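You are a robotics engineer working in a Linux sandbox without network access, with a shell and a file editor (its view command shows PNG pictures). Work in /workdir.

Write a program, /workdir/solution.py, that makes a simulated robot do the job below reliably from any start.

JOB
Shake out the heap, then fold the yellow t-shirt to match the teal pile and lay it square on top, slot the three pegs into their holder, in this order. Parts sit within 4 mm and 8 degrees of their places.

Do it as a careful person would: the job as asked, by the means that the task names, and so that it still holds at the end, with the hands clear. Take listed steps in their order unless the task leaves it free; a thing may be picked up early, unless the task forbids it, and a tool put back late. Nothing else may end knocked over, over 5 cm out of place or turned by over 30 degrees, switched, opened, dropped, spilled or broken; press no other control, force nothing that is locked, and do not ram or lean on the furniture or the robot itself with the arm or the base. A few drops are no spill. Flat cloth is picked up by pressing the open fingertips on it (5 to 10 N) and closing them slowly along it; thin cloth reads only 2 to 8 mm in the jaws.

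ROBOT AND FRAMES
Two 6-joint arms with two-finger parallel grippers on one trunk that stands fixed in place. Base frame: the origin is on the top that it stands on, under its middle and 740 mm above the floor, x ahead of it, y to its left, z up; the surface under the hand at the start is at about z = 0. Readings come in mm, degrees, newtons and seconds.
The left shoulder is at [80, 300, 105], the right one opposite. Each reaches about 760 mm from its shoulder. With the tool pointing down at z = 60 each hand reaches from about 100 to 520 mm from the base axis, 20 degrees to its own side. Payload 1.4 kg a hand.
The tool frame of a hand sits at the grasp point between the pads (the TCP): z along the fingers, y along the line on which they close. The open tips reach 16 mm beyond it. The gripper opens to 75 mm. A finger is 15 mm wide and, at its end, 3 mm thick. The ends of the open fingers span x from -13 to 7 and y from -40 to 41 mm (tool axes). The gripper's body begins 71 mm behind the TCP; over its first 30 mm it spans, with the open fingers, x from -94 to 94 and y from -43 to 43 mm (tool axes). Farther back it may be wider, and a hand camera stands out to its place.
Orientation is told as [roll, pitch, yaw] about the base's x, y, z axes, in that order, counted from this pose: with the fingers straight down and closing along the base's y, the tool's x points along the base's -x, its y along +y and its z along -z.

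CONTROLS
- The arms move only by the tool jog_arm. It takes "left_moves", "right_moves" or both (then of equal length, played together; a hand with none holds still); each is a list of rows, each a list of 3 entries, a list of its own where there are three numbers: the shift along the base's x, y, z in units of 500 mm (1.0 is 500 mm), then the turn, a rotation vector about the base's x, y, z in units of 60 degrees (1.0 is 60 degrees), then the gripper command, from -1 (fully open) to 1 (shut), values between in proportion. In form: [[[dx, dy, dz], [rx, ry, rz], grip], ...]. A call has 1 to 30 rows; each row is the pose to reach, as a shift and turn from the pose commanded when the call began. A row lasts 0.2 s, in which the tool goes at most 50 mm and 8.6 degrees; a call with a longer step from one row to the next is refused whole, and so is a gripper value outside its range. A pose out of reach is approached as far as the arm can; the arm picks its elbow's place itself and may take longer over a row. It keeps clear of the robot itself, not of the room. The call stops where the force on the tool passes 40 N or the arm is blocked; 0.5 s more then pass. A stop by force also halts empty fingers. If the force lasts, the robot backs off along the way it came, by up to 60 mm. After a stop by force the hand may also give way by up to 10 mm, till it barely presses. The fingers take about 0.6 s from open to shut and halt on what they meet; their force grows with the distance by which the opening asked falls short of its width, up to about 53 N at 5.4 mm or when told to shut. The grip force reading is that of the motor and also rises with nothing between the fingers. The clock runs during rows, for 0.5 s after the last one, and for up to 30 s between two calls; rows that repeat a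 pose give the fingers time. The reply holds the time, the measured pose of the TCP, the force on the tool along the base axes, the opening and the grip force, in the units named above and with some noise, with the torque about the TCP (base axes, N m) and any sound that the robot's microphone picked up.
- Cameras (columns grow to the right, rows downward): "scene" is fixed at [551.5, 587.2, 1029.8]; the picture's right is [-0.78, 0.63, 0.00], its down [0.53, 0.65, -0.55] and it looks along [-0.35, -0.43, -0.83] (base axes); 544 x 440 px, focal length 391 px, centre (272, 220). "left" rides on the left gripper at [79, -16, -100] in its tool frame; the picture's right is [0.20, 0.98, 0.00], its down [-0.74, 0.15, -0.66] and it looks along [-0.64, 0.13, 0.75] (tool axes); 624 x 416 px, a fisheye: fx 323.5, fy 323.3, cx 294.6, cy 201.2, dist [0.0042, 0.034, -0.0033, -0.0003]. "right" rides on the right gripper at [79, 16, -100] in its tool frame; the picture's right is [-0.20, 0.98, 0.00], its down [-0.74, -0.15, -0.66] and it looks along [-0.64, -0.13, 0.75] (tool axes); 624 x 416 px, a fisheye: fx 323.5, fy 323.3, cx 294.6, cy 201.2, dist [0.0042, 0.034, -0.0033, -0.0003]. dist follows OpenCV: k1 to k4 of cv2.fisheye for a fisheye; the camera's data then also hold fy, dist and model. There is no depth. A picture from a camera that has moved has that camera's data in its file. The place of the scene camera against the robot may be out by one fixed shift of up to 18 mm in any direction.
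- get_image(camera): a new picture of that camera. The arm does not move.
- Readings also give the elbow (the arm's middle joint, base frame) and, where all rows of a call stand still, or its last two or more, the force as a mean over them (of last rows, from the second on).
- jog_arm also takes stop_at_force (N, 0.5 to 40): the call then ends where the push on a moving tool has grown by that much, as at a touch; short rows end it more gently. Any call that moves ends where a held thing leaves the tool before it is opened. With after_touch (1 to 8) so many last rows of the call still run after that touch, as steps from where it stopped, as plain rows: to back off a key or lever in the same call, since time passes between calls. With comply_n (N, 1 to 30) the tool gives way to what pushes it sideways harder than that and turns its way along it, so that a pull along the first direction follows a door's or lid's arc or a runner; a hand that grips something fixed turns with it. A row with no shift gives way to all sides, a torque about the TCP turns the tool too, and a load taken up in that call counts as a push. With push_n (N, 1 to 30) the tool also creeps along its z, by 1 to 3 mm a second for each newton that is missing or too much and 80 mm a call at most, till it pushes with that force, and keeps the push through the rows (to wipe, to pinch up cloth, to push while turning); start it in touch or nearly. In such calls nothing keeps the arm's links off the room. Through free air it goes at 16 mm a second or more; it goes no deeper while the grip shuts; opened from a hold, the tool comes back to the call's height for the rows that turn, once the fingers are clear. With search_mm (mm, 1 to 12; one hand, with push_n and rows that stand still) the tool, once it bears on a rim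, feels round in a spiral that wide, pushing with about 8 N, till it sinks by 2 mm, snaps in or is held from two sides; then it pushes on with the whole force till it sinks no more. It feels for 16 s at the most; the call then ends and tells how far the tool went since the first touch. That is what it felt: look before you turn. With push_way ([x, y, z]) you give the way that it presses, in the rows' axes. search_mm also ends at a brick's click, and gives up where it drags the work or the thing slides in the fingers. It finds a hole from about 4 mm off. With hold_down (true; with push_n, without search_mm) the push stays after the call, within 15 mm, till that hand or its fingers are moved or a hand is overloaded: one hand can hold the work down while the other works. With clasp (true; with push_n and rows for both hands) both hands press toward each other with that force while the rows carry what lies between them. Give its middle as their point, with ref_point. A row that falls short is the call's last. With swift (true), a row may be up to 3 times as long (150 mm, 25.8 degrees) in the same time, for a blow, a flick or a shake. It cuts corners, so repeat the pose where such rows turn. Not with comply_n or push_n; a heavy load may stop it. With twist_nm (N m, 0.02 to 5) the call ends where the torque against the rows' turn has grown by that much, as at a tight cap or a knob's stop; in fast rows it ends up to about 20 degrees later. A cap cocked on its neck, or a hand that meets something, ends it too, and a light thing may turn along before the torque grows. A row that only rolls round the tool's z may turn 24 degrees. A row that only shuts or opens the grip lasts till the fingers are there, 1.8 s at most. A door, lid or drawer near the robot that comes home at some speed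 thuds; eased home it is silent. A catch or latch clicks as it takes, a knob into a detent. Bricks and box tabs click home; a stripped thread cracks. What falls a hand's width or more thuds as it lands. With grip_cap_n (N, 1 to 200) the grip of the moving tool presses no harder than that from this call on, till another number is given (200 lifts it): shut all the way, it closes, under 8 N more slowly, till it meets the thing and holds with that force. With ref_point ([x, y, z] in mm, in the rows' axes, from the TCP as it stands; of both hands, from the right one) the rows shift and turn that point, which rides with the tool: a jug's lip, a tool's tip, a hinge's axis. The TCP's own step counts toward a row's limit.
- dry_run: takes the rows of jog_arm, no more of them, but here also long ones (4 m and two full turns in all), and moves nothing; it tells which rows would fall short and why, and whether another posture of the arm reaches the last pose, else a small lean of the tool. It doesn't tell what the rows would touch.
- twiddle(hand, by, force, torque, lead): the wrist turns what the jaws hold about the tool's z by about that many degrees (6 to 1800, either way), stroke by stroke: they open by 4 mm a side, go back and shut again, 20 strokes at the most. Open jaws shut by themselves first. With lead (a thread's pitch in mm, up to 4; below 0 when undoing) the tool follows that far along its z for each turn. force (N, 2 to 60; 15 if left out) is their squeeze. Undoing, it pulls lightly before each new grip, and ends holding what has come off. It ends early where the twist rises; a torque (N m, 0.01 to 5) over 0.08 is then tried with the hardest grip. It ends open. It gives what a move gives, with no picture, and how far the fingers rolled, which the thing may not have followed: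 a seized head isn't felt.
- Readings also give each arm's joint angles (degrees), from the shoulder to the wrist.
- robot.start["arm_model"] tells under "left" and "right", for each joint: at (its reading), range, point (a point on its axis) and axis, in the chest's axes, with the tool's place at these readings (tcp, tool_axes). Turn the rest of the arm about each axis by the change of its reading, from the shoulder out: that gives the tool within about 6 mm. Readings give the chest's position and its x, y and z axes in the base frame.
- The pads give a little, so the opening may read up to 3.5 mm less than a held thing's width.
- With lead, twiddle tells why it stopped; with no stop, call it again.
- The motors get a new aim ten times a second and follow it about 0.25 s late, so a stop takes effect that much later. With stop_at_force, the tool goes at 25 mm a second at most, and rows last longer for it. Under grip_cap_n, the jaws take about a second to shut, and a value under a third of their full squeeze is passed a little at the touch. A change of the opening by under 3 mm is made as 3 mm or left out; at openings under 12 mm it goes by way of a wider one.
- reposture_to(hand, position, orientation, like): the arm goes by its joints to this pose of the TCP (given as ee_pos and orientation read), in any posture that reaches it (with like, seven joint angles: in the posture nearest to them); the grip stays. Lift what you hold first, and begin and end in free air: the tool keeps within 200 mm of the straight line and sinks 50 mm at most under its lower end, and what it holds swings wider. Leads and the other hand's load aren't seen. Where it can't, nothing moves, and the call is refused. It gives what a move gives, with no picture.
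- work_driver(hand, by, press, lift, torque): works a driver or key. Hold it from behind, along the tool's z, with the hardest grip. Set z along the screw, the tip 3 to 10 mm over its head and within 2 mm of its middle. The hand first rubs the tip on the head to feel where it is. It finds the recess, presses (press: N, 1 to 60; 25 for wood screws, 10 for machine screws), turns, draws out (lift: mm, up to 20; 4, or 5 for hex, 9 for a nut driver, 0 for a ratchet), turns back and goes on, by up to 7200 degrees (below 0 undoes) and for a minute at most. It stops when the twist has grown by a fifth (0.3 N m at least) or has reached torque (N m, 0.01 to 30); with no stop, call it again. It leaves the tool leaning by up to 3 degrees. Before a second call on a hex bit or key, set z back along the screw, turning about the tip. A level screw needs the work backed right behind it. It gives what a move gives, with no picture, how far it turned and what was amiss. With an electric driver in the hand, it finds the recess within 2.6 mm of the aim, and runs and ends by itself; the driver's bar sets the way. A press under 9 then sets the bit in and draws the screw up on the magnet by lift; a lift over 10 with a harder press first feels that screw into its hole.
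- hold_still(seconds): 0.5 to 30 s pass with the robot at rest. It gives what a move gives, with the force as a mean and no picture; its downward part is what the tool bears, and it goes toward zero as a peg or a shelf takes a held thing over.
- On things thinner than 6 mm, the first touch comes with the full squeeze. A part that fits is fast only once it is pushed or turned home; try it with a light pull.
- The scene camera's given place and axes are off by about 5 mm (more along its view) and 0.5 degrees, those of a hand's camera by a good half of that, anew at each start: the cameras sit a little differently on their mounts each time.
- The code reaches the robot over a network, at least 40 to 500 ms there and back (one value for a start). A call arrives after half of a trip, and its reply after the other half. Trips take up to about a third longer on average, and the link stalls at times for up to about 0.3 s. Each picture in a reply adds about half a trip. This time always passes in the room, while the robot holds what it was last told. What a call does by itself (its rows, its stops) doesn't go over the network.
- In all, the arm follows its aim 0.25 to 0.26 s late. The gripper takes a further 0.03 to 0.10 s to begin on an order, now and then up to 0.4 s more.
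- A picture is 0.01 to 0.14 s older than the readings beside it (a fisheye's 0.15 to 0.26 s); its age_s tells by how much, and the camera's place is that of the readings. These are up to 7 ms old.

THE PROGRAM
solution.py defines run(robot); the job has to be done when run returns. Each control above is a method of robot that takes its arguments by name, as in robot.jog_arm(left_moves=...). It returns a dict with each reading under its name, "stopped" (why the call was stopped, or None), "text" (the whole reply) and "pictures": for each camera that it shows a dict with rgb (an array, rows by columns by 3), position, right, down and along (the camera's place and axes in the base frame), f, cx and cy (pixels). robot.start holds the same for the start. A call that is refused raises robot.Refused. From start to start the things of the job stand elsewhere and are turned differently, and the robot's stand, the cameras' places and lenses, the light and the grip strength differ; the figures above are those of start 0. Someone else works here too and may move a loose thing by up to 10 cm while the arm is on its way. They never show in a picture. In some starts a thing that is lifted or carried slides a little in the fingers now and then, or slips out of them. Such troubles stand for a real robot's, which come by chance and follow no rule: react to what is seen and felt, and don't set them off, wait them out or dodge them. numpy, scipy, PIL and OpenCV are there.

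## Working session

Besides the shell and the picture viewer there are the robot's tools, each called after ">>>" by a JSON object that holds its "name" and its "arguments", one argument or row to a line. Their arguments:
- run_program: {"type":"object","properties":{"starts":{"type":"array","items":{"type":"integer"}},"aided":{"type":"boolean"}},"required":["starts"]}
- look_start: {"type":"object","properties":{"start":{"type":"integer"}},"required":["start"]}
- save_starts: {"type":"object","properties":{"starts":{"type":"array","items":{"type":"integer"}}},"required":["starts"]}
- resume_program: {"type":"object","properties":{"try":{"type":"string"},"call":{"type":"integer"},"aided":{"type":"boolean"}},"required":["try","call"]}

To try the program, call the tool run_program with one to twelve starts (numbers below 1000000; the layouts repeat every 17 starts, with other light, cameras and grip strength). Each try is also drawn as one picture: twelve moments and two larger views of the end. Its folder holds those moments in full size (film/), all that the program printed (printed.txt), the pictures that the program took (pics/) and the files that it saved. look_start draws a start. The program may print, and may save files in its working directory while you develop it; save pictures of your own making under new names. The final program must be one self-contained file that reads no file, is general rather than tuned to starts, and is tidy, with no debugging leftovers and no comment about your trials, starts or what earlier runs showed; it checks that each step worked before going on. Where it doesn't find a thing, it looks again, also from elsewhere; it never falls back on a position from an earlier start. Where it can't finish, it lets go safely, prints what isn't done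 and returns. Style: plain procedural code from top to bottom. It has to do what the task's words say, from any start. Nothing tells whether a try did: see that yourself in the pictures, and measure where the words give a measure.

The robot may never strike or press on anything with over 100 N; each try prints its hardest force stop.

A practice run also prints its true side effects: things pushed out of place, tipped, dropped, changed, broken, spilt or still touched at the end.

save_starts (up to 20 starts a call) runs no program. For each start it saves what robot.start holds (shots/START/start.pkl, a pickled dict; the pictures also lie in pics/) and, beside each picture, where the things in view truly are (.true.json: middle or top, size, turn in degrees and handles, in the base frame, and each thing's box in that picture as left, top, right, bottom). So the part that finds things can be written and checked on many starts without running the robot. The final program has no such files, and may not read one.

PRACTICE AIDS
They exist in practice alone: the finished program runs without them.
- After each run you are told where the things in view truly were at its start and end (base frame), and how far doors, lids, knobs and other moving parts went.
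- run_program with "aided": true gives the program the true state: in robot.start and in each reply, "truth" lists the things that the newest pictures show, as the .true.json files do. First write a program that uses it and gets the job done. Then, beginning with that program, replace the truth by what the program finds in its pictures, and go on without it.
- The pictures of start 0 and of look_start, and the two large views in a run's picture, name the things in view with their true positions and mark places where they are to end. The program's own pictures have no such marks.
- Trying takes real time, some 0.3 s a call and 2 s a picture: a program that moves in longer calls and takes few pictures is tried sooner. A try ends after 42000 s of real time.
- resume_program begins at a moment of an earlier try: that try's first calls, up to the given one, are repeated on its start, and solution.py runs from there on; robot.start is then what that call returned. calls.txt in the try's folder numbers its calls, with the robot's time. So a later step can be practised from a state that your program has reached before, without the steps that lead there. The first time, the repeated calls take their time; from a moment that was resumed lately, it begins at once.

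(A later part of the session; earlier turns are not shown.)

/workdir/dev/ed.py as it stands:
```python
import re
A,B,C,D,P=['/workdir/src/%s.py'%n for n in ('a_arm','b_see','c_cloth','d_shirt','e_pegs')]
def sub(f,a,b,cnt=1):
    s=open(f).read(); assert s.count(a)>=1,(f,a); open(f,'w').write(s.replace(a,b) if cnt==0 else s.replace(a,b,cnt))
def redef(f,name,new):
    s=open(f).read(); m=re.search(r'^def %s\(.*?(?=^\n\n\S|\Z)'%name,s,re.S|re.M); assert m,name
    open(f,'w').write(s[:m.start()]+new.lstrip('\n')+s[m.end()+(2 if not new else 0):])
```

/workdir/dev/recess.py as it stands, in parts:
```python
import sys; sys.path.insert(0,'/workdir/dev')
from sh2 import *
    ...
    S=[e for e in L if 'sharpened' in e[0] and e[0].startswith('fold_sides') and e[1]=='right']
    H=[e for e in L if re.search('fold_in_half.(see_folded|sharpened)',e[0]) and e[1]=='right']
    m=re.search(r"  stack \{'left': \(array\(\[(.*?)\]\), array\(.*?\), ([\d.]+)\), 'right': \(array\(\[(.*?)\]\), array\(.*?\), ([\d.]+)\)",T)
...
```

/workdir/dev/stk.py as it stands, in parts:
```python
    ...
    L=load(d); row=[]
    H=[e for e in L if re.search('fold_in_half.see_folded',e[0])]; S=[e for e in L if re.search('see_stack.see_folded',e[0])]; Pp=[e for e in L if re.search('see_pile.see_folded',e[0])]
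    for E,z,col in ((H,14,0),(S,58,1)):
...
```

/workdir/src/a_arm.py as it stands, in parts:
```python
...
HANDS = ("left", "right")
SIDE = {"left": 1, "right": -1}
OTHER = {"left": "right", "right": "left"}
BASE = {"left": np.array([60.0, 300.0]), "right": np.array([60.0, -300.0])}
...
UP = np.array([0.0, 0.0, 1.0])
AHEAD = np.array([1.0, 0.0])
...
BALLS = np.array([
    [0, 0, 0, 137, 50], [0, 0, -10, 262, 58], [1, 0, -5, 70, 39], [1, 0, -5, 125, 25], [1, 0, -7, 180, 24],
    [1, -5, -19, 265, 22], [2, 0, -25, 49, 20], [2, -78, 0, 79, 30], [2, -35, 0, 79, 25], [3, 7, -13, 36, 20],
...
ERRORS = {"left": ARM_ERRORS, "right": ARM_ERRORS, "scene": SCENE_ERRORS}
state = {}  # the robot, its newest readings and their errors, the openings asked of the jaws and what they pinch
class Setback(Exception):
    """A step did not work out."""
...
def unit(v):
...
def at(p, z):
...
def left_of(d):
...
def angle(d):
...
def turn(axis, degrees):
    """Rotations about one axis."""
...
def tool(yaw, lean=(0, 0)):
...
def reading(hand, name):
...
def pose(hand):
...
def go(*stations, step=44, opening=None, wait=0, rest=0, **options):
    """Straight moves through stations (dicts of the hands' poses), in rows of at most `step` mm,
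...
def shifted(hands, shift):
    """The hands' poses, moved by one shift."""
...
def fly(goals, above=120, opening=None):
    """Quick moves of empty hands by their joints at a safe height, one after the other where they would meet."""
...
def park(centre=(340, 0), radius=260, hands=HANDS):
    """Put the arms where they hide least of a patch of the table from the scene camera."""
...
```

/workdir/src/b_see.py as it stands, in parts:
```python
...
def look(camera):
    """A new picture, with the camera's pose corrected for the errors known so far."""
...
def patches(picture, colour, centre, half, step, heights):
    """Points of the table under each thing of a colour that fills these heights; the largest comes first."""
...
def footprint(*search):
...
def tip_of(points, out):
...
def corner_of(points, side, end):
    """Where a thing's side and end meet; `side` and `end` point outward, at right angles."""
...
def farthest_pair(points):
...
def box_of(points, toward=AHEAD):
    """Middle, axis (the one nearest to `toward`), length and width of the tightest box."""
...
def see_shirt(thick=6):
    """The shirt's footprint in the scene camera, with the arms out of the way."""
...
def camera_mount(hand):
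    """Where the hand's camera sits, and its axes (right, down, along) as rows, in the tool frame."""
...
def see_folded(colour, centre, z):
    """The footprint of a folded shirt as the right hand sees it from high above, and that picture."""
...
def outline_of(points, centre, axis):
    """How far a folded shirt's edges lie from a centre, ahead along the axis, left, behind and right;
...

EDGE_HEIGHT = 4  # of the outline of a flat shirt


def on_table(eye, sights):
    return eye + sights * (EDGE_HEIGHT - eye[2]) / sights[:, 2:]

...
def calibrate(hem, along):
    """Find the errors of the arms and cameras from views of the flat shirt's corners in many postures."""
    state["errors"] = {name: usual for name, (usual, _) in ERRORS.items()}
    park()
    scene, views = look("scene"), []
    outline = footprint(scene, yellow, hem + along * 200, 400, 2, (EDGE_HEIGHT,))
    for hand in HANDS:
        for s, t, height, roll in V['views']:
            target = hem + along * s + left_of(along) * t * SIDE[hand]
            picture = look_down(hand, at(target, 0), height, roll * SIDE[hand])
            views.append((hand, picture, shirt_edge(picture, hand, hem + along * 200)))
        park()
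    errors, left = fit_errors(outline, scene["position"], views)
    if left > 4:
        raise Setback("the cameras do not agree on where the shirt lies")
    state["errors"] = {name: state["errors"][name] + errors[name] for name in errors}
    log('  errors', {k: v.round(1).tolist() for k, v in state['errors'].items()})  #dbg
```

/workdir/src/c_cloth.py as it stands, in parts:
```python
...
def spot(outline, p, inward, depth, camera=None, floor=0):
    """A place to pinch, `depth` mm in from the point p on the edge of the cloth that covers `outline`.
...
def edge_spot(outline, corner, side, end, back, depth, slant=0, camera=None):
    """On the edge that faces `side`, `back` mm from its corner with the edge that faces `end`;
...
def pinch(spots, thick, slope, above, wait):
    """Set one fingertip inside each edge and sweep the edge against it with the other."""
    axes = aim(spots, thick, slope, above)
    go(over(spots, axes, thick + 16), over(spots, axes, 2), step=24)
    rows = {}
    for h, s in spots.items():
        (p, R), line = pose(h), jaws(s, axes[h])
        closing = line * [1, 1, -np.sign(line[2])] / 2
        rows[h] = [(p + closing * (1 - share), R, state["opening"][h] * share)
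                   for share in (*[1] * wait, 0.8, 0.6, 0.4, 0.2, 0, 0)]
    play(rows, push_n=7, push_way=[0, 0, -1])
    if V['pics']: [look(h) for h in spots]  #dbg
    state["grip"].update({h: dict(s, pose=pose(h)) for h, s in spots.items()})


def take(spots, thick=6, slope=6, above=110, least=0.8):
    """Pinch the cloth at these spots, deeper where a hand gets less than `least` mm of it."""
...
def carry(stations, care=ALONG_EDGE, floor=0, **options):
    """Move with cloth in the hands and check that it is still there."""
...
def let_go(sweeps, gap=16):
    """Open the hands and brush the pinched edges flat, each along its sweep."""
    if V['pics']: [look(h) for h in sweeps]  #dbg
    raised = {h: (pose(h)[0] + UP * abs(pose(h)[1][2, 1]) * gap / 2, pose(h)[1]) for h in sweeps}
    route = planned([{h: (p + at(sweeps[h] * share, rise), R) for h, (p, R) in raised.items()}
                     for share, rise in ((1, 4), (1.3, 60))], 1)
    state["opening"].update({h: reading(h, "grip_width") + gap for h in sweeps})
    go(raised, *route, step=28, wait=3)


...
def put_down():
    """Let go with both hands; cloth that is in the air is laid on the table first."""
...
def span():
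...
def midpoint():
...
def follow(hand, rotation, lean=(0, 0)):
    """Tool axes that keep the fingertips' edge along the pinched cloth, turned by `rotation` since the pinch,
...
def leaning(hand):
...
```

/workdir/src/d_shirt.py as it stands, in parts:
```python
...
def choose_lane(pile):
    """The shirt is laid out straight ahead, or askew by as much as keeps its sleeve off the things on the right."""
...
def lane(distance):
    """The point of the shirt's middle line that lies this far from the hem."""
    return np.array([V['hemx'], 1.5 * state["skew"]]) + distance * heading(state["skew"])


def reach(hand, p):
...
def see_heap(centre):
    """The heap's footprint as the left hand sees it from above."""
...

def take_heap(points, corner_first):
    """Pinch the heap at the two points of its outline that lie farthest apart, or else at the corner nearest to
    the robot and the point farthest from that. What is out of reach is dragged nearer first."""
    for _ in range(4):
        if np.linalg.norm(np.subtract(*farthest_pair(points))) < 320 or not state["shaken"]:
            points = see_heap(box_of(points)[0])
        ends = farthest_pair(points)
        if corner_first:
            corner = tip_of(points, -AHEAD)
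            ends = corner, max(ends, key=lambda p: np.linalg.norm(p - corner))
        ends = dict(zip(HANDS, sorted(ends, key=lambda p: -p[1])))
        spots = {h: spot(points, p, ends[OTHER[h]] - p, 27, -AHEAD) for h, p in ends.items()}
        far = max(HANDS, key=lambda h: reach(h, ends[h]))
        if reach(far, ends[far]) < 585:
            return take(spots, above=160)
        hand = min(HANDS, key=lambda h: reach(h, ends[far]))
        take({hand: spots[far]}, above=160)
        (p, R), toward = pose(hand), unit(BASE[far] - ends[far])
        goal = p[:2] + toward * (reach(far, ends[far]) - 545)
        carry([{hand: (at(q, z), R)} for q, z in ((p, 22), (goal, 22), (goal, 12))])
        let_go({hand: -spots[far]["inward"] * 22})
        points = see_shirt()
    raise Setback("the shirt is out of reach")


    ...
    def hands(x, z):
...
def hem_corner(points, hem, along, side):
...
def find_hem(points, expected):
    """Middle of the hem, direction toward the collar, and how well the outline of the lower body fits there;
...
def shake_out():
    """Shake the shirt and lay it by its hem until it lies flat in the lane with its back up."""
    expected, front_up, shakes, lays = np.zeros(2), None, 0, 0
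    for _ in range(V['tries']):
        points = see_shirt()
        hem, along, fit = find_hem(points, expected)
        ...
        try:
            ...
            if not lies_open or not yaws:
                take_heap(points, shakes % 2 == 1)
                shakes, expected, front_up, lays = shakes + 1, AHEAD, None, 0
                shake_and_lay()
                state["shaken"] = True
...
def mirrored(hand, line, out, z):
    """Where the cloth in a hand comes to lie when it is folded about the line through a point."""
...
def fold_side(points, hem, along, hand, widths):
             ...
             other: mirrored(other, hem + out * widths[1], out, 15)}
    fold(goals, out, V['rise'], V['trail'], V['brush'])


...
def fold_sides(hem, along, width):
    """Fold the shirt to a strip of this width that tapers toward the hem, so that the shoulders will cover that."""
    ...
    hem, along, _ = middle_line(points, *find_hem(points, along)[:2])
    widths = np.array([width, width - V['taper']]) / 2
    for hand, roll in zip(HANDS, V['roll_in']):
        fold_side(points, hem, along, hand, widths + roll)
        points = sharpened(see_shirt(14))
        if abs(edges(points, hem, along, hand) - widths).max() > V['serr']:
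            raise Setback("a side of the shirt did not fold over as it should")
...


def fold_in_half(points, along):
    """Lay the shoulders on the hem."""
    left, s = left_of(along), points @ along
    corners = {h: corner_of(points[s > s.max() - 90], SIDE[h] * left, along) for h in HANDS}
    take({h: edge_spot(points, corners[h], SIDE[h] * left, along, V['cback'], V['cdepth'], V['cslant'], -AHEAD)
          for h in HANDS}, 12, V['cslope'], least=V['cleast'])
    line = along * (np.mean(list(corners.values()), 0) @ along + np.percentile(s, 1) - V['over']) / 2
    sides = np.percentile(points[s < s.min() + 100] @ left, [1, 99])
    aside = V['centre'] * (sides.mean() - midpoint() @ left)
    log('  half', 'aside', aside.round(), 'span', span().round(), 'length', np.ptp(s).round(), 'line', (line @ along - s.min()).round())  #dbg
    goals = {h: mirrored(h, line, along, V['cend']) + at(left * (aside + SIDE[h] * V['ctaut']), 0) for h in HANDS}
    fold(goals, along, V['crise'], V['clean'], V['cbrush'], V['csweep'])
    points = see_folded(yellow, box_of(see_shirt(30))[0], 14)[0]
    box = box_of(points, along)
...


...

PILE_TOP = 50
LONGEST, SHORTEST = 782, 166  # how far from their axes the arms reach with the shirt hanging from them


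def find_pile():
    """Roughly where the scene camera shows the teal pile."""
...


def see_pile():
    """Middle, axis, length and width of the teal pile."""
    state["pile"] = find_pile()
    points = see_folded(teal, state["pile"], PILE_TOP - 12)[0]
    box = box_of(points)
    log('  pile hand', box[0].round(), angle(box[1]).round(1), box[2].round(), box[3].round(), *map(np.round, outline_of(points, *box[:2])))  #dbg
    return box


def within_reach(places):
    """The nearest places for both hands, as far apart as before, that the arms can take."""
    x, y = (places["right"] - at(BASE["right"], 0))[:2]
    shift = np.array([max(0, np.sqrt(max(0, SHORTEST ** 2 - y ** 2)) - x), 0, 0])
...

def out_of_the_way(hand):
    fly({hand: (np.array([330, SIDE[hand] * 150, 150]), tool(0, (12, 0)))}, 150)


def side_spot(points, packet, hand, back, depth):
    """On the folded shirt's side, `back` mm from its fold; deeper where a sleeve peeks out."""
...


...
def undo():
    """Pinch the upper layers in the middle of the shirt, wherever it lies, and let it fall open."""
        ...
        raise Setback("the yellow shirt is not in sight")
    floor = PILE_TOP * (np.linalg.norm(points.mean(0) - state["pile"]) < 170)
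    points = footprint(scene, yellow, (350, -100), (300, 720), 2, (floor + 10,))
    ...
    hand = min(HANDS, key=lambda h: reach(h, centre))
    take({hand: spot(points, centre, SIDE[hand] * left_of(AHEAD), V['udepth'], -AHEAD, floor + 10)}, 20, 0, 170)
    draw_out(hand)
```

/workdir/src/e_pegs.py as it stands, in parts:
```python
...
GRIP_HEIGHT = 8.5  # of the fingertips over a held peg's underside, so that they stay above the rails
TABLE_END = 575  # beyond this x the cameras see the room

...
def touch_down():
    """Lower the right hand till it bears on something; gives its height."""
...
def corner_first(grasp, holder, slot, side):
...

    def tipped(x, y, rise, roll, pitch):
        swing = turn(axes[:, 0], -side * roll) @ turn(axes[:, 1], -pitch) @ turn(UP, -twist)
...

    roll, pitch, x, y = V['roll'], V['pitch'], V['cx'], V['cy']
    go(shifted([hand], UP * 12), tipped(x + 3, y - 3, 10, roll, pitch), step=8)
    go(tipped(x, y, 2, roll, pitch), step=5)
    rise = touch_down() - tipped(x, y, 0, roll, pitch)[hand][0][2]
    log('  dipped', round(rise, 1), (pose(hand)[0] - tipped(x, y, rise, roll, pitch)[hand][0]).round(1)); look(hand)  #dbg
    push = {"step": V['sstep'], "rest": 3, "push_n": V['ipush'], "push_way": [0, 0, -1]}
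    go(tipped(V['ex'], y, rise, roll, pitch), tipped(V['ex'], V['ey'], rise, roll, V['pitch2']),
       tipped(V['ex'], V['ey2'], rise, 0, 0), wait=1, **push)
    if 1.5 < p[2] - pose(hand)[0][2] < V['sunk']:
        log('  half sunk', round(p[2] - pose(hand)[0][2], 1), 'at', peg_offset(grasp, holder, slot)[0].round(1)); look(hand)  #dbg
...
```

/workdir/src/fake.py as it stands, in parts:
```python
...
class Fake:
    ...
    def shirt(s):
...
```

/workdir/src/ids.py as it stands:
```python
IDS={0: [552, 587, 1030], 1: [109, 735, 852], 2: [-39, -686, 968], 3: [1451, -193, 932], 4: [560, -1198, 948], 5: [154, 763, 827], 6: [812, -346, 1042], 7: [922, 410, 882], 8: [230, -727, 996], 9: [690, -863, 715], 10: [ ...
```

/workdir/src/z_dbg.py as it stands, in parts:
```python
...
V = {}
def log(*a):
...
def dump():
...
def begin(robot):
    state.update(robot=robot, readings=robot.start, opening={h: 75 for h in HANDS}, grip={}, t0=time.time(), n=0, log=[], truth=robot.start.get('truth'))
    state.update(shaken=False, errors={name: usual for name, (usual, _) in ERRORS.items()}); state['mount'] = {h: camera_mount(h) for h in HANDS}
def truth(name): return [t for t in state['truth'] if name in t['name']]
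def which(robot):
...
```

View /tmp/u.png

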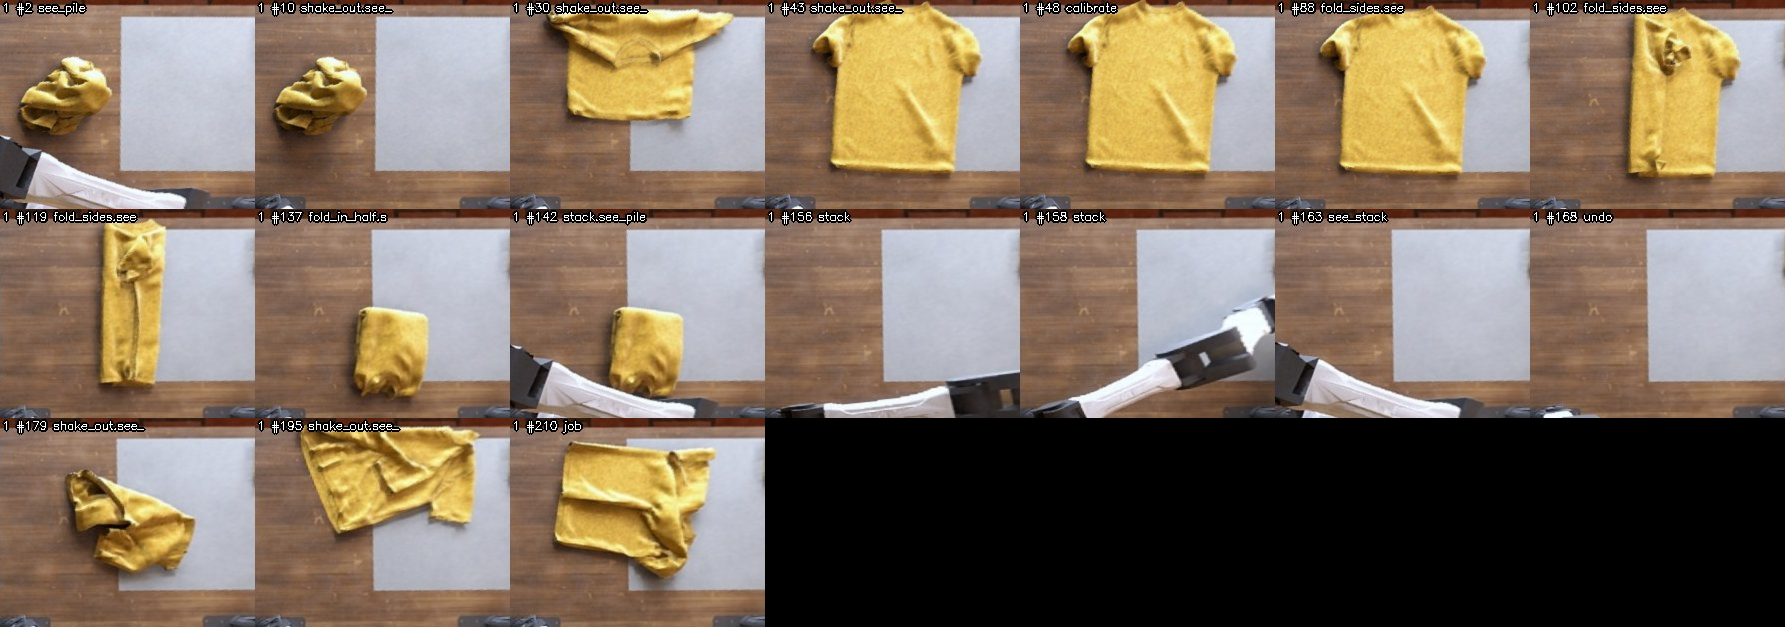

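```bash
cd /workdir; cp -r src old/src_032; cat > /tmp/e1.py <<'E'
import sys; sys.path.insert(0,'/workdir/dev')
from ed import *
sub(A,"[0, 0, 0, 137, 50]","[0, 0, 0, 137, 58]")
# ---- heap
redef(D,'take_heap','''
def heap_spots(points, way):
    """Where to pinch the heap: at the two points of its outline that lie farthest apart ("ends"), at the corner nearest
    to the robot and the point farthest from that ("corner"), or at the corners of what looks like its hem ("hem")."""
    ends, along = farthest_pair(points), 0
    if way == "corner":
        corner = tip_of(points, -AHEAD)
        ends = corner, max(ends, key=lambda p: np.linalg.norm(p - corner))
    elif way == "hem":
        hem, along, _ = find_hem(points, np.zeros(2))
        ends = [hem_corner(points, hem, along, side * left_of(along)) for side in (1, -1)]
    ends = dict(zip(HANDS, sorted(ends, key=lambda p: -p[1])))
    return {h: spot(points, p, unit(ends[OTHER[h]] - p) + along, 27, -AHEAD) for h, p in ends.items()}


def take_heap(points, way):
    """Pinch the heap with both hands. What is out of reach is dragged nearer first."""
    for _ in range(4):
        if np.linalg.norm(np.subtract(*farthest_pair(points))) < 320 or not state["shaken"]:
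            points = see_heap(box_of(points)[0])
        spots = heap_spots(points, way)
        far = max(HANDS, key=lambda h: reach(h, spots[h]["seen"]))
        end = spots[far]["seen"]
        if reach(far, end) < 585:
            return take(spots, above=160)
        hand = min(HANDS, key=lambda h: reach(h, end))
        take({hand: spots[far]}, above=160)
        p, R = pose(hand)
        goal = p[:2] + unit(BASE[far] - end) * (reach(far, end) - 545)
        carry([{hand: (at(q, z), R)} for q, z in ((p, 22), (goal, 22), (goal, 12))])
        let_go({hand: -spots[far]["inward"] * 22})
        points = see_shirt()
    raise Setback("the shirt is out of reach")
''')
sub(D,"expected, front_up, shakes, lays = np.zeros(2), None, 0, 0","expected, front_up, way, lays = np.zeros(2), None, None, 0")
sub(D,'''                take_heap(points, shakes % 2 == 1)
                shakes, expected, front_up, lays = shakes + 1, AHEAD, None, 0
''','''                way = "ends" if way in (None, "hem") else "hem" if fit > 0.8 else "corner" if way == "ends" else "ends"
                expected, front_up, lays = AHEAD * (-1 if way == "hem" else 1), None, 0
                log('  WAY', way)  #dbg
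                take_heap(points, way)
''')
# ---- sides
sub(D,"> V['serr']:","> 32:")
sub(D,"widths = np.array([width, width - V['taper']]) / 2","widths = np.array([width, width - 6]) / 2")
sub(D,"zip(HANDS, V['roll_in'])","zip(HANDS, (7, 4))")
sub(D,"fold(goals, out, V['rise'], V['trail'], V['brush'])","fold(goals, out, 0.75, 40, 22)")
redef(D,'fold_in_half','''
def fold_in_half(points, along):
    """Lay the shoulders on the hem; gives the footprint of the folded shirt."""
    left, s = left_of(along), points @ along
    corners = {h: corner_of(points[s > s.max() - 90], SIDE[h] * left, along) for h in HANDS}
    take({h: edge_spot(points, corners[h], SIDE[h] * left, along, 14, 30, 35, -AHEAD) for h in HANDS}, 12, 12, least=2)
    line = along * (np.mean(list(corners.values()), 0) @ along + np.percentile(s, 1) - 32) / 2
    sides = np.percentile(points[s < s.min() + 100] @ left, [1, 99])
    aside = 0.8 * (sides.mean() - midpoint() @ left) + V['cbias']
    log('  half', 'aside', aside.round(), 'span', span().round(), 'length', np.ptp(s).round(), 'line', (line @ along - s.min()).round())  #dbg
    fold({h: mirrored(h, line, along, 24) + at(left * aside, 0) for h in HANDS}, along, 0.38, 20, 28)
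    return see_folded(yellow, box_of(see_shirt(30))[0], 14)[0]
''')
redef(C,'fold','''
def fold(goals, out, rise, lean, brush):
    """Turn the held cloth over, like a page, and let go of it at each hand's goal; `out` points from the fold
    toward the hands. These roll with the cloth and end with their tips leaning toward it by `lean` degrees."""
    hinge = at(left_of(out), 0)
    inward = {h: (turn(hinge, 180) @ at(state["grip"][h]["inward"], 0))[:2] for h in goals}
    stations = [{} for _ in range(10)]
    for h, goal in goals.items():
        start = pose(h)[0]
        height = rise * np.linalg.norm(goal - start) / 2 + 10
        log('  fold', h, 'start', start.round(), 'goal', goal.round())  #dbg
        for station, t in zip(stations, np.linspace(0.1, 1, 10)):
            station[h] = (start + (goal - start) * (1 - np.cos(np.pi * t)) / 2 + UP * height * np.sin(np.pi * t),
                          follow(h, turn(hinge, -180 * t), leaning(h) * (1 - t) + inward[h] * lean * t))
    carry(stations, step=34)
    let_go({h: -brush * inward[h] for h in goals})
''')
sub(C,"    if V['pics']: [look(h) for h in spots]  #dbg\n","")
sub(C,"    if V['pics']: [look(h) for h in sweeps]  #dbg\n","")
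sub(D,"V['hemx']","152")
# ---- pile
redef(D,'find_pile','')
redef(D,'see_pile','''
def see_pile():
    """Find the teal pile's footprint; gives its middle, axis, length and width."""
    for radius in (200, 300):
        park((300, -400), radius)
        points = footprint(look("scene"), teal, (300, -400), 330, 2, (12, PILE_TOP))
        if len(points) > 6000:
            state["pile"] = see_folded(teal, box_of(points)[0], PILE_TOP - 12)[0]
            log('  pile hand', *[np.round(v, 2) for v in box_of(state['pile'])])  #dbg
            return box_of(state["pile"])
    raise Setback("the teal pile is not in sight")
''')
redef(D,'side_spot','''
def side_spot(points, along, hand):
    """On the folded shirt's side, a little way from its fold; deeper where a sleeve peeks out."""
    out, s = SIDE[hand] * left_of(along), points @ along
    corner = corner_of(points[s > s.max() - 80], out, along)
    place = corner - along * V['back2']
    peeking = np.percentile(points[abs(s - place @ along) < 10] @ out, 99) - corner @ out
    log('  peeking', hand, peeking.round())  #dbg
    return spot(points, place + out * peeking, -out, V['depth'] + np.clip(peeking - 6, 0, 20), -AHEAD)


def take_packet(points, along):
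    """Pinch the folded shirt's sides and lift it a little. A hand that holds only its upper half takes it anew."""
    spots = {h: side_spot(points, along, h) for h in HANDS}
    for attempt in range(3):
        for hand in spots:
            take({hand: spots[hand]}, 26, V['pslope'], least=4.3)
        carry([shifted(HANDS, UP * 45)], step=20, rest=1)
        spots = {h: dict(state["grip"][h], depth=state["grip"][h]["depth"] + 7)
                 for h in HANDS if reading(h, "grip_width") < 3.7}
        log('  TRIAL', [reading(h, 'grip_width') for h in HANDS])  #dbg
        if not spots or attempt == 2:
            return
        carry([{h: (at(pose(h)[0], 10), pose(h)[1]) for h in HANDS}], step=20)
        let_go({h: -s["inward"] * 30 for h, s in spots.items()})
''')
redef(D,'stack','''
def stack(points, along):
    """Lift the folded shirt near its fold and draw it onto the pile, collar first.

    The left hand holds it from the side, so that it reaches the pile, and rolls with it.
    """
    middle, along, length, _ = box_of(points, along)
    left, end = left_of(along), points[(points - middle) @ along > length / 2 - 80]
    centre, axis = see_pile()[:2]
    take_packet(points, along)
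    starts = {h: pose(h)[0][:2] for h in HANDS}
    ahead = (midpoint() - middle) @ along
    aside = (midpoint() - np.mean([corner_of(end, side * left, along) for side in (1, -1)], 0)) @ left + 1
    ends = {h: centre + axis * (ahead + farther) + left_of(axis) * (aside + SIDE[h] * (span() / 2 + 2))
            for h, farther in zip(HANDS, (14, 3))}
    hang = length / 2 + ahead - 10
    log('  stack', {h: (starts[h].round(), ends[h].round(), reading(h, 'grip_width')) for h in HANDS}, 'span', span().round(), 'hang', round(hang), 'aside', aside.round())  #dbg

    def station(share, shift, z, roll=30, lean=75):
        """A share of the way to the pile, with the held end tipped up by so many degrees."""
        places = within_reach({h: at(starts[h] + (ends[h] - starts[h]) * share + shift, z + 4 * (h == "left") * share)
                               for h in HANDS})
        swing = turn(UP, share * (angle(axis) - angle(along)))
        leans = {"left": -left * lean, "right": state["grip"]["right"]["inward"] * 25}
        return {h: (places[h], follow(h, swing @ turn(at(left, 0), -min(roll, most)), leans[h]))
                for h, most in zip(HANDS, (30, 25))}

    high, behind = PILE_TOP + hang + 25, left_of(axis) * 10 - axis * hang
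    carry([station(share, -along * hang * back, z, lean=lean) for share, back, z, lean in
           ((0, 0.26, hang * 0.6, 45), (0, 0.43, hang + 15, 50), (0.1, 0.26, high, 55))], step=30)
    carry([station(0.7, -axis * 60, high), station(1, behind * 0.82, high)], step=30, rest=2)
    look('scene')  #dbg
    path = ((0.81, 0.88, 30), (0.51, 0.63, 30), (0.22, 0.32, 30), (0.05, 0.15, 18), (0, 0.11, 0))
    carry([station(1, behind * back, PILE_TOP + hang * z, roll) for back, z, roll in path], floor=PILE_TOP - 25, step=26)
    let_go({"left": -unit(pose("left")[1][:2, 2]) * 36}, 18)
    if np.linalg.norm(pose("right")[0][:2] - ends["right"]) > 8:
        carry([{"right": (at(ends["right"], PILE_TOP + 17), pose("right")[1])}], step=15)
    let_go({"right": -state["grip"]["right"]["inward"] * 36}, 18)
    fly({"left": (np.array([330, 150, 150]), tool(0, (12, 0)))}, 150)
''')
redef(D,'out_of_the_way','')
redef(D,'see_stack','''
def fold_fault(points):
    """How far a folded shirt is from the size and square shape of the pile; up to 1 passes as neat.
    Loose cloth looks a little larger than the pressed pile."""
    middle, axis, length, width = box_of(points)
    larger = np.subtract((length, width), box_of(state["pile"])[2:])
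    log('  FOLD', middle.round(), angle(axis).round(1), length.round(), width.round(), 'larger', larger.round(), 'out', outline_of(points, middle, axis)[1].round(), 'fill', (4 * len(points) / length / width).round(2))  #dbg
    return max(*abs(larger - 8) / 20, *outline_of(points, middle, axis)[1] / 15,
               (0.9 - 4 * len(points) / length / width) / 0.06)


def stack_fault():
    """Likewise for the shirt on the pile, whose edges it is to follow."""
    centre, axis = box_of(state["pile"])[:2]
    points, picture = see_folded(yellow, centre, PILE_TOP + 8)
    edges = outline_of(points, centre, axis)[0]
    beyond = edges - outline_of(state["pile"], centre, axis)[0]
    uncovered = [outline_of(part, centre, axis)[0] - edges
                 for part in patches(picture, teal, centre, 170, 2, (PILE_TOP - 12,)) if len(part) > 500]
    log('  STACK', 'beyond', beyond.round(), 'turn', (angle(box_of(points, axis)[1]) - angle(axis)).round(), 'teal', np.round(uncovered))  #dbg
    return max(fold_fault(points), *abs(beyond - 5) / 18, *np.ravel(uncovered) / 20,
               abs(angle(box_of(points, axis)[1]) - angle(axis)) / 8)
''')
sub(D,'np.linalg.norm(points.mean(0) - state["pile"]) < 170','np.linalg.norm(points.mean(0) - state["pile"].mean(0)) < 170')
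sub(D,"V['udepth']","22")
sub(B,'''    state["errors"] = {name: usual for name, (usual, _) in ERRORS.items()}
    park()
    scene, views''','''    park()
    scene, views''')
sub(B,"V['views']","VIEWS")
sub(B,'''EDGE_HEIGHT = 4  # of the outline of a flat shirt
''','''EDGE_HEIGHT = 4  # of the outline of a flat shirt
# Views of the flat shirt: aim (from the hem, and toward the hand's side), the camera's height, the wrist's roll.
VIEWS = ((30, 110, 190, -70), (30, -110, 210, 70), (380, 110, 190, 70), (380, -110, 190, -70),
         (200, 0, 330, 0), (60, 0, 230, 0))
''')
sub(B,'''    state["errors"] = {name: state["errors"][name] + errors[name] for name in errors}
''','''    state.update(errors={name: state["errors"][name] + errors[name] for name in errors}, calibrated=True)
''')
# ---- pegs: fixed values
for k,v in dict(tpush=7,aside=6,sstep=3,ipush=4,back=4,prounds=8).items(): sub(P,"V['%s']"%k,str(v),0)
sub(P,"V['sunk']","SUNK",0)
sub(P,"TABLE_END =","SUNK = 4.9  # a peg that has gone down this far from the rails is in its slot\nTABLE_END =")
sub(P,'''    roll, pitch, x, y = V['roll'], V['pitch'], V['cx'], V['cy']
    go(shifted([hand], UP * 12), tipped(x + 3, y - 3, 10, roll, pitch), step=8)
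    go(tipped(x, y, 2, roll, pitch), step=5)
    rise = touch_down() - tipped(x, y, 0, roll, pitch)[hand][0][2]
    log('  dipped', round(rise, 1), (pose(hand)[0] - tipped(x, y, rise, roll, pitch)[hand][0]).round(1)); look(hand)  #dbg
''','''    go(shifted([hand], UP * 12), tipped(4.5, 1, 10), step=8)
    go(tipped(1.5, 4, 2), step=5)
    rise = touch_down() - tipped(1.5, 4, 0)[hand][0][2]
''')
sub(P,"def tipped(x, y, rise, roll, pitch):","def tipped(x, y, rise, roll=18, pitch=4):")
sub(P,'''    go(tipped(V['ex'], y, rise, roll, pitch), tipped(V['ex'], V['ey'], rise, roll, V['pitch2']),
       tipped(V['ex'], V['ey2'], rise, 0, 0), wait=1, **push)
''','''    go(tipped(0, 4, rise), tipped(0, 18, rise, pitch=0), tipped(0, 15, rise, 0, 0), wait=1, **push)
''')
sub(P,"; look(hand)  #dbg","  #dbg",0)
sub('/workdir/src/z_dbg.py',"state.update(shaken=False,","state.update(shaken=False, calibrated=False,")
E
python /tmp/e1.py; grep -n "V\[" src/[a-e]_*.py | cut -c1-170
for d in runs/02[2-9]* runs/03*; do [ -f $d/log.txt ] && grep "TRUTH pile" $d/log.txt | sort -u | awk -v d=$d '{a[NR]=$0} END{if(NR>1) print d, a[1], a[NR]}'; done | cut -c1-150 | head -20
```

```text
src/d_shirt.py:183:    for _ in range(V['tries']):
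src/d_shirt.py:238:    slack = V['slack'] * max(0, SLEEVES - (cuff - hem) @ out)
src/d_shirt.py:274:    aside = 0.8 * (sides.mean() - midpoint() @ left) + V['cbias']
src/d_shirt.py:312:    place = corner - along * V['back2']
src/d_shirt.py:315:    return spot(points, place + out * peeking, -out, V['depth'] + np.clip(peeking - 6, 0, 20), -AHEAD)
src/d_shirt.py:323:            take({hand: spots[hand]}, 26, V['pslope'], least=4.3)
runs/023_start16   TRUTH pile [274.0, -451.0, 39.0] 97.0   TRUTH pile [275.0, -451.0, 39.0] 97.0
runs/023_start33   TRUTH pile [274.0, -451.0, 39.0] 97.0   TRUTH pile [275.0, -451.0, 39.0] 97.0
runs/025_start8   TRUTH pile [282.0, -477.0, 39.0] 95.0   TRUTH pile [284.0, -476.0, 39.0] 95.0
runs/026_start6   TRUTH pile [286.0, -481.0, 39.0] 88.0   TRUTH pile [287.0, -481.0, 39.0] 87.0
runs/028_start14   TRUTH pile [268.0, -357.0, 39.0] 87.0   TRUTH pile [279.0, -366.0, 39.0] 93.0
runs/028_start21   TRUTH pile [276.0, -469.0, 39.0] 95.0   TRUTH pile [277.0, -469.0, 39.0] 95.0
runs/028_start9   TRUTH pile [277.0, -443.0, 39.0] 88.0   TRUTH pile [278.0, -443.0, 39.0] 88.0
runs/031_start1   TRUTH pile [275.0, -494.0, 39.0] 95.0   TRUTH pile [275.0, -494.0, 39.0] 96.0
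runs/031_start16   TRUTH pile [274.0, -449.0, 39.0] 96.0   TRUTH pile [275.0, -450.0, 39.0] 97.0
runs/031_start25   TRUTH pile [284.0, -476.0, 39.0] 95.0   TRUTH pile [287.0, -470.0, 39.0] 92.0
runs/031_start33   TRUTH pile [274.0, -451.0, 39.0] 97.0   TRUTH pile [275.0, -451.0, 39.0] 97.0
runs/031_start4   TRUTH pile [277.0, -469.0, 39.0] 95.0   TRUTH pile [277.0, -470.0, 39.0] 94.0
runs/031_start8   TRUTH pile [284.0, -476.0, 39.0] 94.0   TRUTH pile [284.0, -476.0, 39.0] 95.0
```

```bash
cd /workdir; cat > /tmp/e2.py <<'E'
import sys; sys.path.insert(0,'/workdir/dev')
from ed import *
sub(D,'''    path = ((0.81, 0.88, 30), (0.51, 0.63, 30), (0.22, 0.32, 30), (0.05, 0.15, 18), (0, 0.11, 0))
    carry([station(1, behind * back, PILE_TOP + hang * z, roll) for back, z, roll in path], floor=PILE_TOP - 25, step=26)
''','''    path = ((0.81, 0.865, 30), (0.51, 0.58, 30), (0.22, 0.23, 30), (0.05, 0.045, 18), (0, 0, 0))
    carry([station(1, behind * back, LET_GO_AT + (hang - 17) * z, roll) for back, z, roll in path],
          floor=PILE_TOP - 25, step=26)
''')
sub(D,'at(ends["right"], PILE_TOP + 17)','at(ends["right"], LET_GO_AT)')
sub(D,"PILE_TOP = 50\n","PILE_TOP = 50\nLET_GO_AT = PILE_TOP + 17\n")
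E
python /tmp/e2.py
cat > src/f_job.py <<'E'


# ---------------------------------------------------------------- the job

PASSING = (1.0, 1.05, 1.2, np.inf)  # the fault up to which the shirt stays on the pile, attempt by attempt
TROUBLE = (Setback, ValueError, IndexError)  # the last two arise where a picture shows too little of a thing


def fold_and_stack(width, passing):
    """One attempt at the shirt, from the heap to the pile; gives the fault of the stack."""
    hem, along = shake_out()
    if not state["calibrated"]:
        calibrate(hem, along)
    points, along = fold_sides(hem, along, width)
    points = fold_in_half(points, along)
    if fold_fault(points) > 1.5 * passing:
        raise Setback("the fold does not match the pile")
    stack(points, along)
    fault = stack_fault()
    log('  FAULT', round(fault, 2))  #dbg
    if fault > passing:
        raise Setback("the shirt does not lie neatly on the pile")
    return fault


def do_shirt():
    """Fold the shirt onto the pile, and begin anew where that has not come out neat."""
    centre, _, _, width = see_pile()
    choose_lane(centre)
    for attempt, passing in enumerate(PASSING):
        try:
            if attempt:
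                undo()
            fault = fold_and_stack(width - V['narrower'], passing)
        except TROUBLE as trouble:
            print("Attempt", attempt + 1, "at the shirt failed:", trouble)
            log('FAILED', repr(trouble))  #dbg
            put_down()
            continue
        if fault > 1.2:
            raise Setback("it lies on the pile, but not neatly")
        return
    raise Setback("it is not on the pile")


def run(robot):
    state.update(robot=robot, readings=robot.start, opening={h: 75 for h in HANDS}, grip={}, shaken=False,
                 calibrated=False, errors={name: usual for name, (usual, _) in ERRORS.items()})
    state["mount"] = {h: camera_mount(h) for h in HANDS}
    for name, step in (("the shirt", do_shirt), ("the pegs", slot_pegs)):
        try:
            step()
            print("Done:", name)
        except TROUBLE as trouble:
            print("Not done:", name, "-", trouble)
    park()
E
cat > src/build.sh <<'E'
cd /workdir/src; cat a_arm.py b_see.py c_cloth.py d_shirt.py e_pegs.py f_job.py z_dbg.py ids.py $1 > ../solution.py
E
cat > src/job33.py <<'E'
def job():
    centre, _, _, width = see_pile()
    choose_lane(centre)
    try:
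        fold_and_stack(width - V['narrower'], np.inf)
    except TROUBLE as e:
        log('STOPPED', repr(e)); print('STOPPED', e); look('scene'); put_down()
    park(state['pile'].mean(0), 200); look('scene')
    if V['again']:
        V['tries'] = 7
        undo(); shake_out(); log('FLAT AGAIN'); print('flat again')
    park(); look('scene')
def run(robot):
    begin(robot); V.update(VAR[which(robot)]); log(V)
    try: job()
    except TROUBLE as e: log('STOPPED', repr(e)); print('STOPPED', e); park(); look('scene')
    finally: dump()
DEF = dict(trace=0, pegs=0, again=1, tries=7, narrower=12, slack=.25, cbias=0, back2=62, depth=28, pslope=15)
VAR = {i: dict(DEF) for i in IDS}
for i, d in {
    0: dict(depth=34), 2: dict(), 3: dict(depth=34, cbias=3), 6: dict(pslope=22), 7: dict(depth=34, slack=0, narrower=16), 9: dict(cbias=3),
    10: dict(slack=0, narrower=16), 11: dict(depth=34, pslope=22), 1: dict(depth=34), 4: dict(cbias=3), 8: dict(depth=34, cbias=3, slack=0, narrower=16), 15: dict(pslope=22),
}.items(): VAR[i].update(d)
E
sh src/build.sh job33.py; sed -i "s/'width'/'width'/" src/fake.py; (python src/fake.py 1 4 0 2>&1 | cut -c1-400); grep -E "FOLD|STACK|FAULT|TRIAL|STOP|FLAT|WAY" /tmp/fk/log.txt
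```

```text
flat again
calibration errors [0 0 0] [0 0 0] [0 0 0] [0 0 0] [ 0 -1  0] [0 0 0] [0 0 0] [-1  1  1] [-1  1  2] [-1  0  1] [-1  1  1] [-1 -2 -1] [-2  1  2] [0 1 1]
END 1 320.0 cpu 26 bad [] gap [(238.6, 23, 77, 112), (243.3, 27, 77, 43), (293.5, 27, 185, 58), (294.8, 27, 186, 56)]
flat again
calibration errors [-1  0  0] [0 0 1] [0 1 0] [-1  0  0] [ 0  2 -1] [-2  0  0] [0 0 1] [-1  1  3] [0 1 4] [-1  0  3] [-1  1  4] [-1 -3 -2] [-3  0  2] [0 1 2]
END 4 306.7 cpu 24 bad [] gap []
flat again
calibration errors [1 1 0] [1 1 0] [1 0 0] [1 1 0] [ 0  0 -1] [0 1 0] [ 1  1 -1] [0 0 2] [0 0 2] [0 0 2] [0 0 2] [0 0 1] [ 0 -1  1] [0 0 2]
END 0 368.7 cpu 27 bad [] gap [(226.0, 27, 57, 50)]
  WAY ends
  FOLD [231.  35.] 11.8 228.0 185.0 larger [-4. -7.] out [0. 0. 0. 0.] fill 1.0
  TRIAL [4.9, 4.9]
  STACK beyond [-1.  1. -1.  0.] turn 0.0 teal []
  FOLD [ 284. -361.] 2.2 232.0 194.0 larger [-1.  1.] out [1. 1. 1. 1.] fill 0.99
  FAULT 0.46
FLAT AGAIN
```

```bash
cd /workdir; sed -i 's/trace=0/trace=1/; s/again=1/again=0/' src/job33.py; sh src/build.sh job33.py; python src/fake.py 1 | tail -1; grep -nE "plan stack|^#.*stack.carry|  stack" /tmp/fk/log.txt | cut -c1-260 | tail -32; sed -i 's/trace=1/trace=0/; s/again=0/again=1/' src/job33.py; python dev/gaps.py runs/032_start{1,4,11,9,2,3,5,13} 2>&1 | cut -c1-200
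```

```text
END 1 261.3 cpu 21 bad [] gap [(238.6, 23, 77, 112), (243.3, 27, 77, 43)]
500:  stack {'left': (array([292.,  55.]), array([ 335., -431.]), 4.9), 'right': (array([290., -57.]), array([ 336., -548.]), 4.9)} span 113.0 hang 160 aside 2.0
507:#151 fold_and_stack.stack.carry t 238.6 wall 19  ['']
518:#152 fold_and_stack.stack.carry t 242.9 wall 20  ['']
530:#154 fold_and_stack.stack.carry t 246.6 wall 20  ['']
032_start1 [ 195. -412.  220.] [ 188. -531.  210.] gap 30 (13, 0) [ 110. -285.  179.] [  21. -250.  214.] [-53. -38. 120.  51.  -2. -50.] MEET
032_start1 [ 195. -413.  220.] [ 190. -535.  214.] gap 31 (13, 0) [ 110. -286.  177.] [  21. -249.  213.] [-53. -38. 120.  49.  -3. -51.] MEET
032_start4 [ 161. -416.  229.] [ 156. -544.  224.] gap 29 (13, 0) [  98. -279.  179.] [   8. -233.  194.] [-52. -49. 132.  39. -13. -53.] 
032_start4 [ 168. -415.  230.] [ 155. -546.  216.] gap 25 (13, 0) [ 102. -281.  174.] [  22. -235.  203.] [-60. -44. 126.  45.  -2. -57.] MEET
032_start11 [ 162. -391.  232.] [ 166. -534.  226.] gap 31 (13, 0) [  99. -266.  158.] [   9. -239.  199.] [-50. -46. 127.  45. -11. -56.] MEET
032_start11 [ 161. -391.  232.] [ 167. -536.  226.] gap 31 (13, 0) [  98. -266.  157.] [   8. -240.  199.] [-49. -46. 128.  44. -13. -56.] MEET
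032_start9 [ 185. -376.  240.] [ 165. -498.  232.] gap 33 (13, 0) [ 106. -238.  233.] [   6. -249.  204.] [-43. -44. 117.  59. -15. -38.] 
032_start2 [ 177. -436.  242.] [ 167. -570.  236.] gap 35 (13, 0) [ 104. -306.  187.] [  23. -240.  208.] [-58. -41. 126.  37.  -6. -52.] 
032_start3 [ 188. -434.  224.] [ 182. -555.  216.] gap 36 (13, 0) [ 104. -305.  184.] [  22. -240.  207.] [-58. -42. 127.  39.   0. -54.] 
032_start5 [ 194. -400.  219.] [ 182. -516.  211.] gap 36 (13, 0) [ 120. -264.  184.] [  17. -254.  214.] [-47. -38. 118.  56. -10. -43.] 
032_start13 [ 181. -438.  232.] [ 167. -552.  225.] gap 36 (13, 0) [ 112. -312.  163.] [  43. -259.  226.] [-67. -28. 108.  61.  11. -57.] 
032_start13 [ 182. -436.  207.] [ 173. -551.  198.] gap 35 (13, 0) [ 102. -307.  158.] [  37. -249.  219.] [-66. -34. 120.  51.  11. -56.] MEET
```

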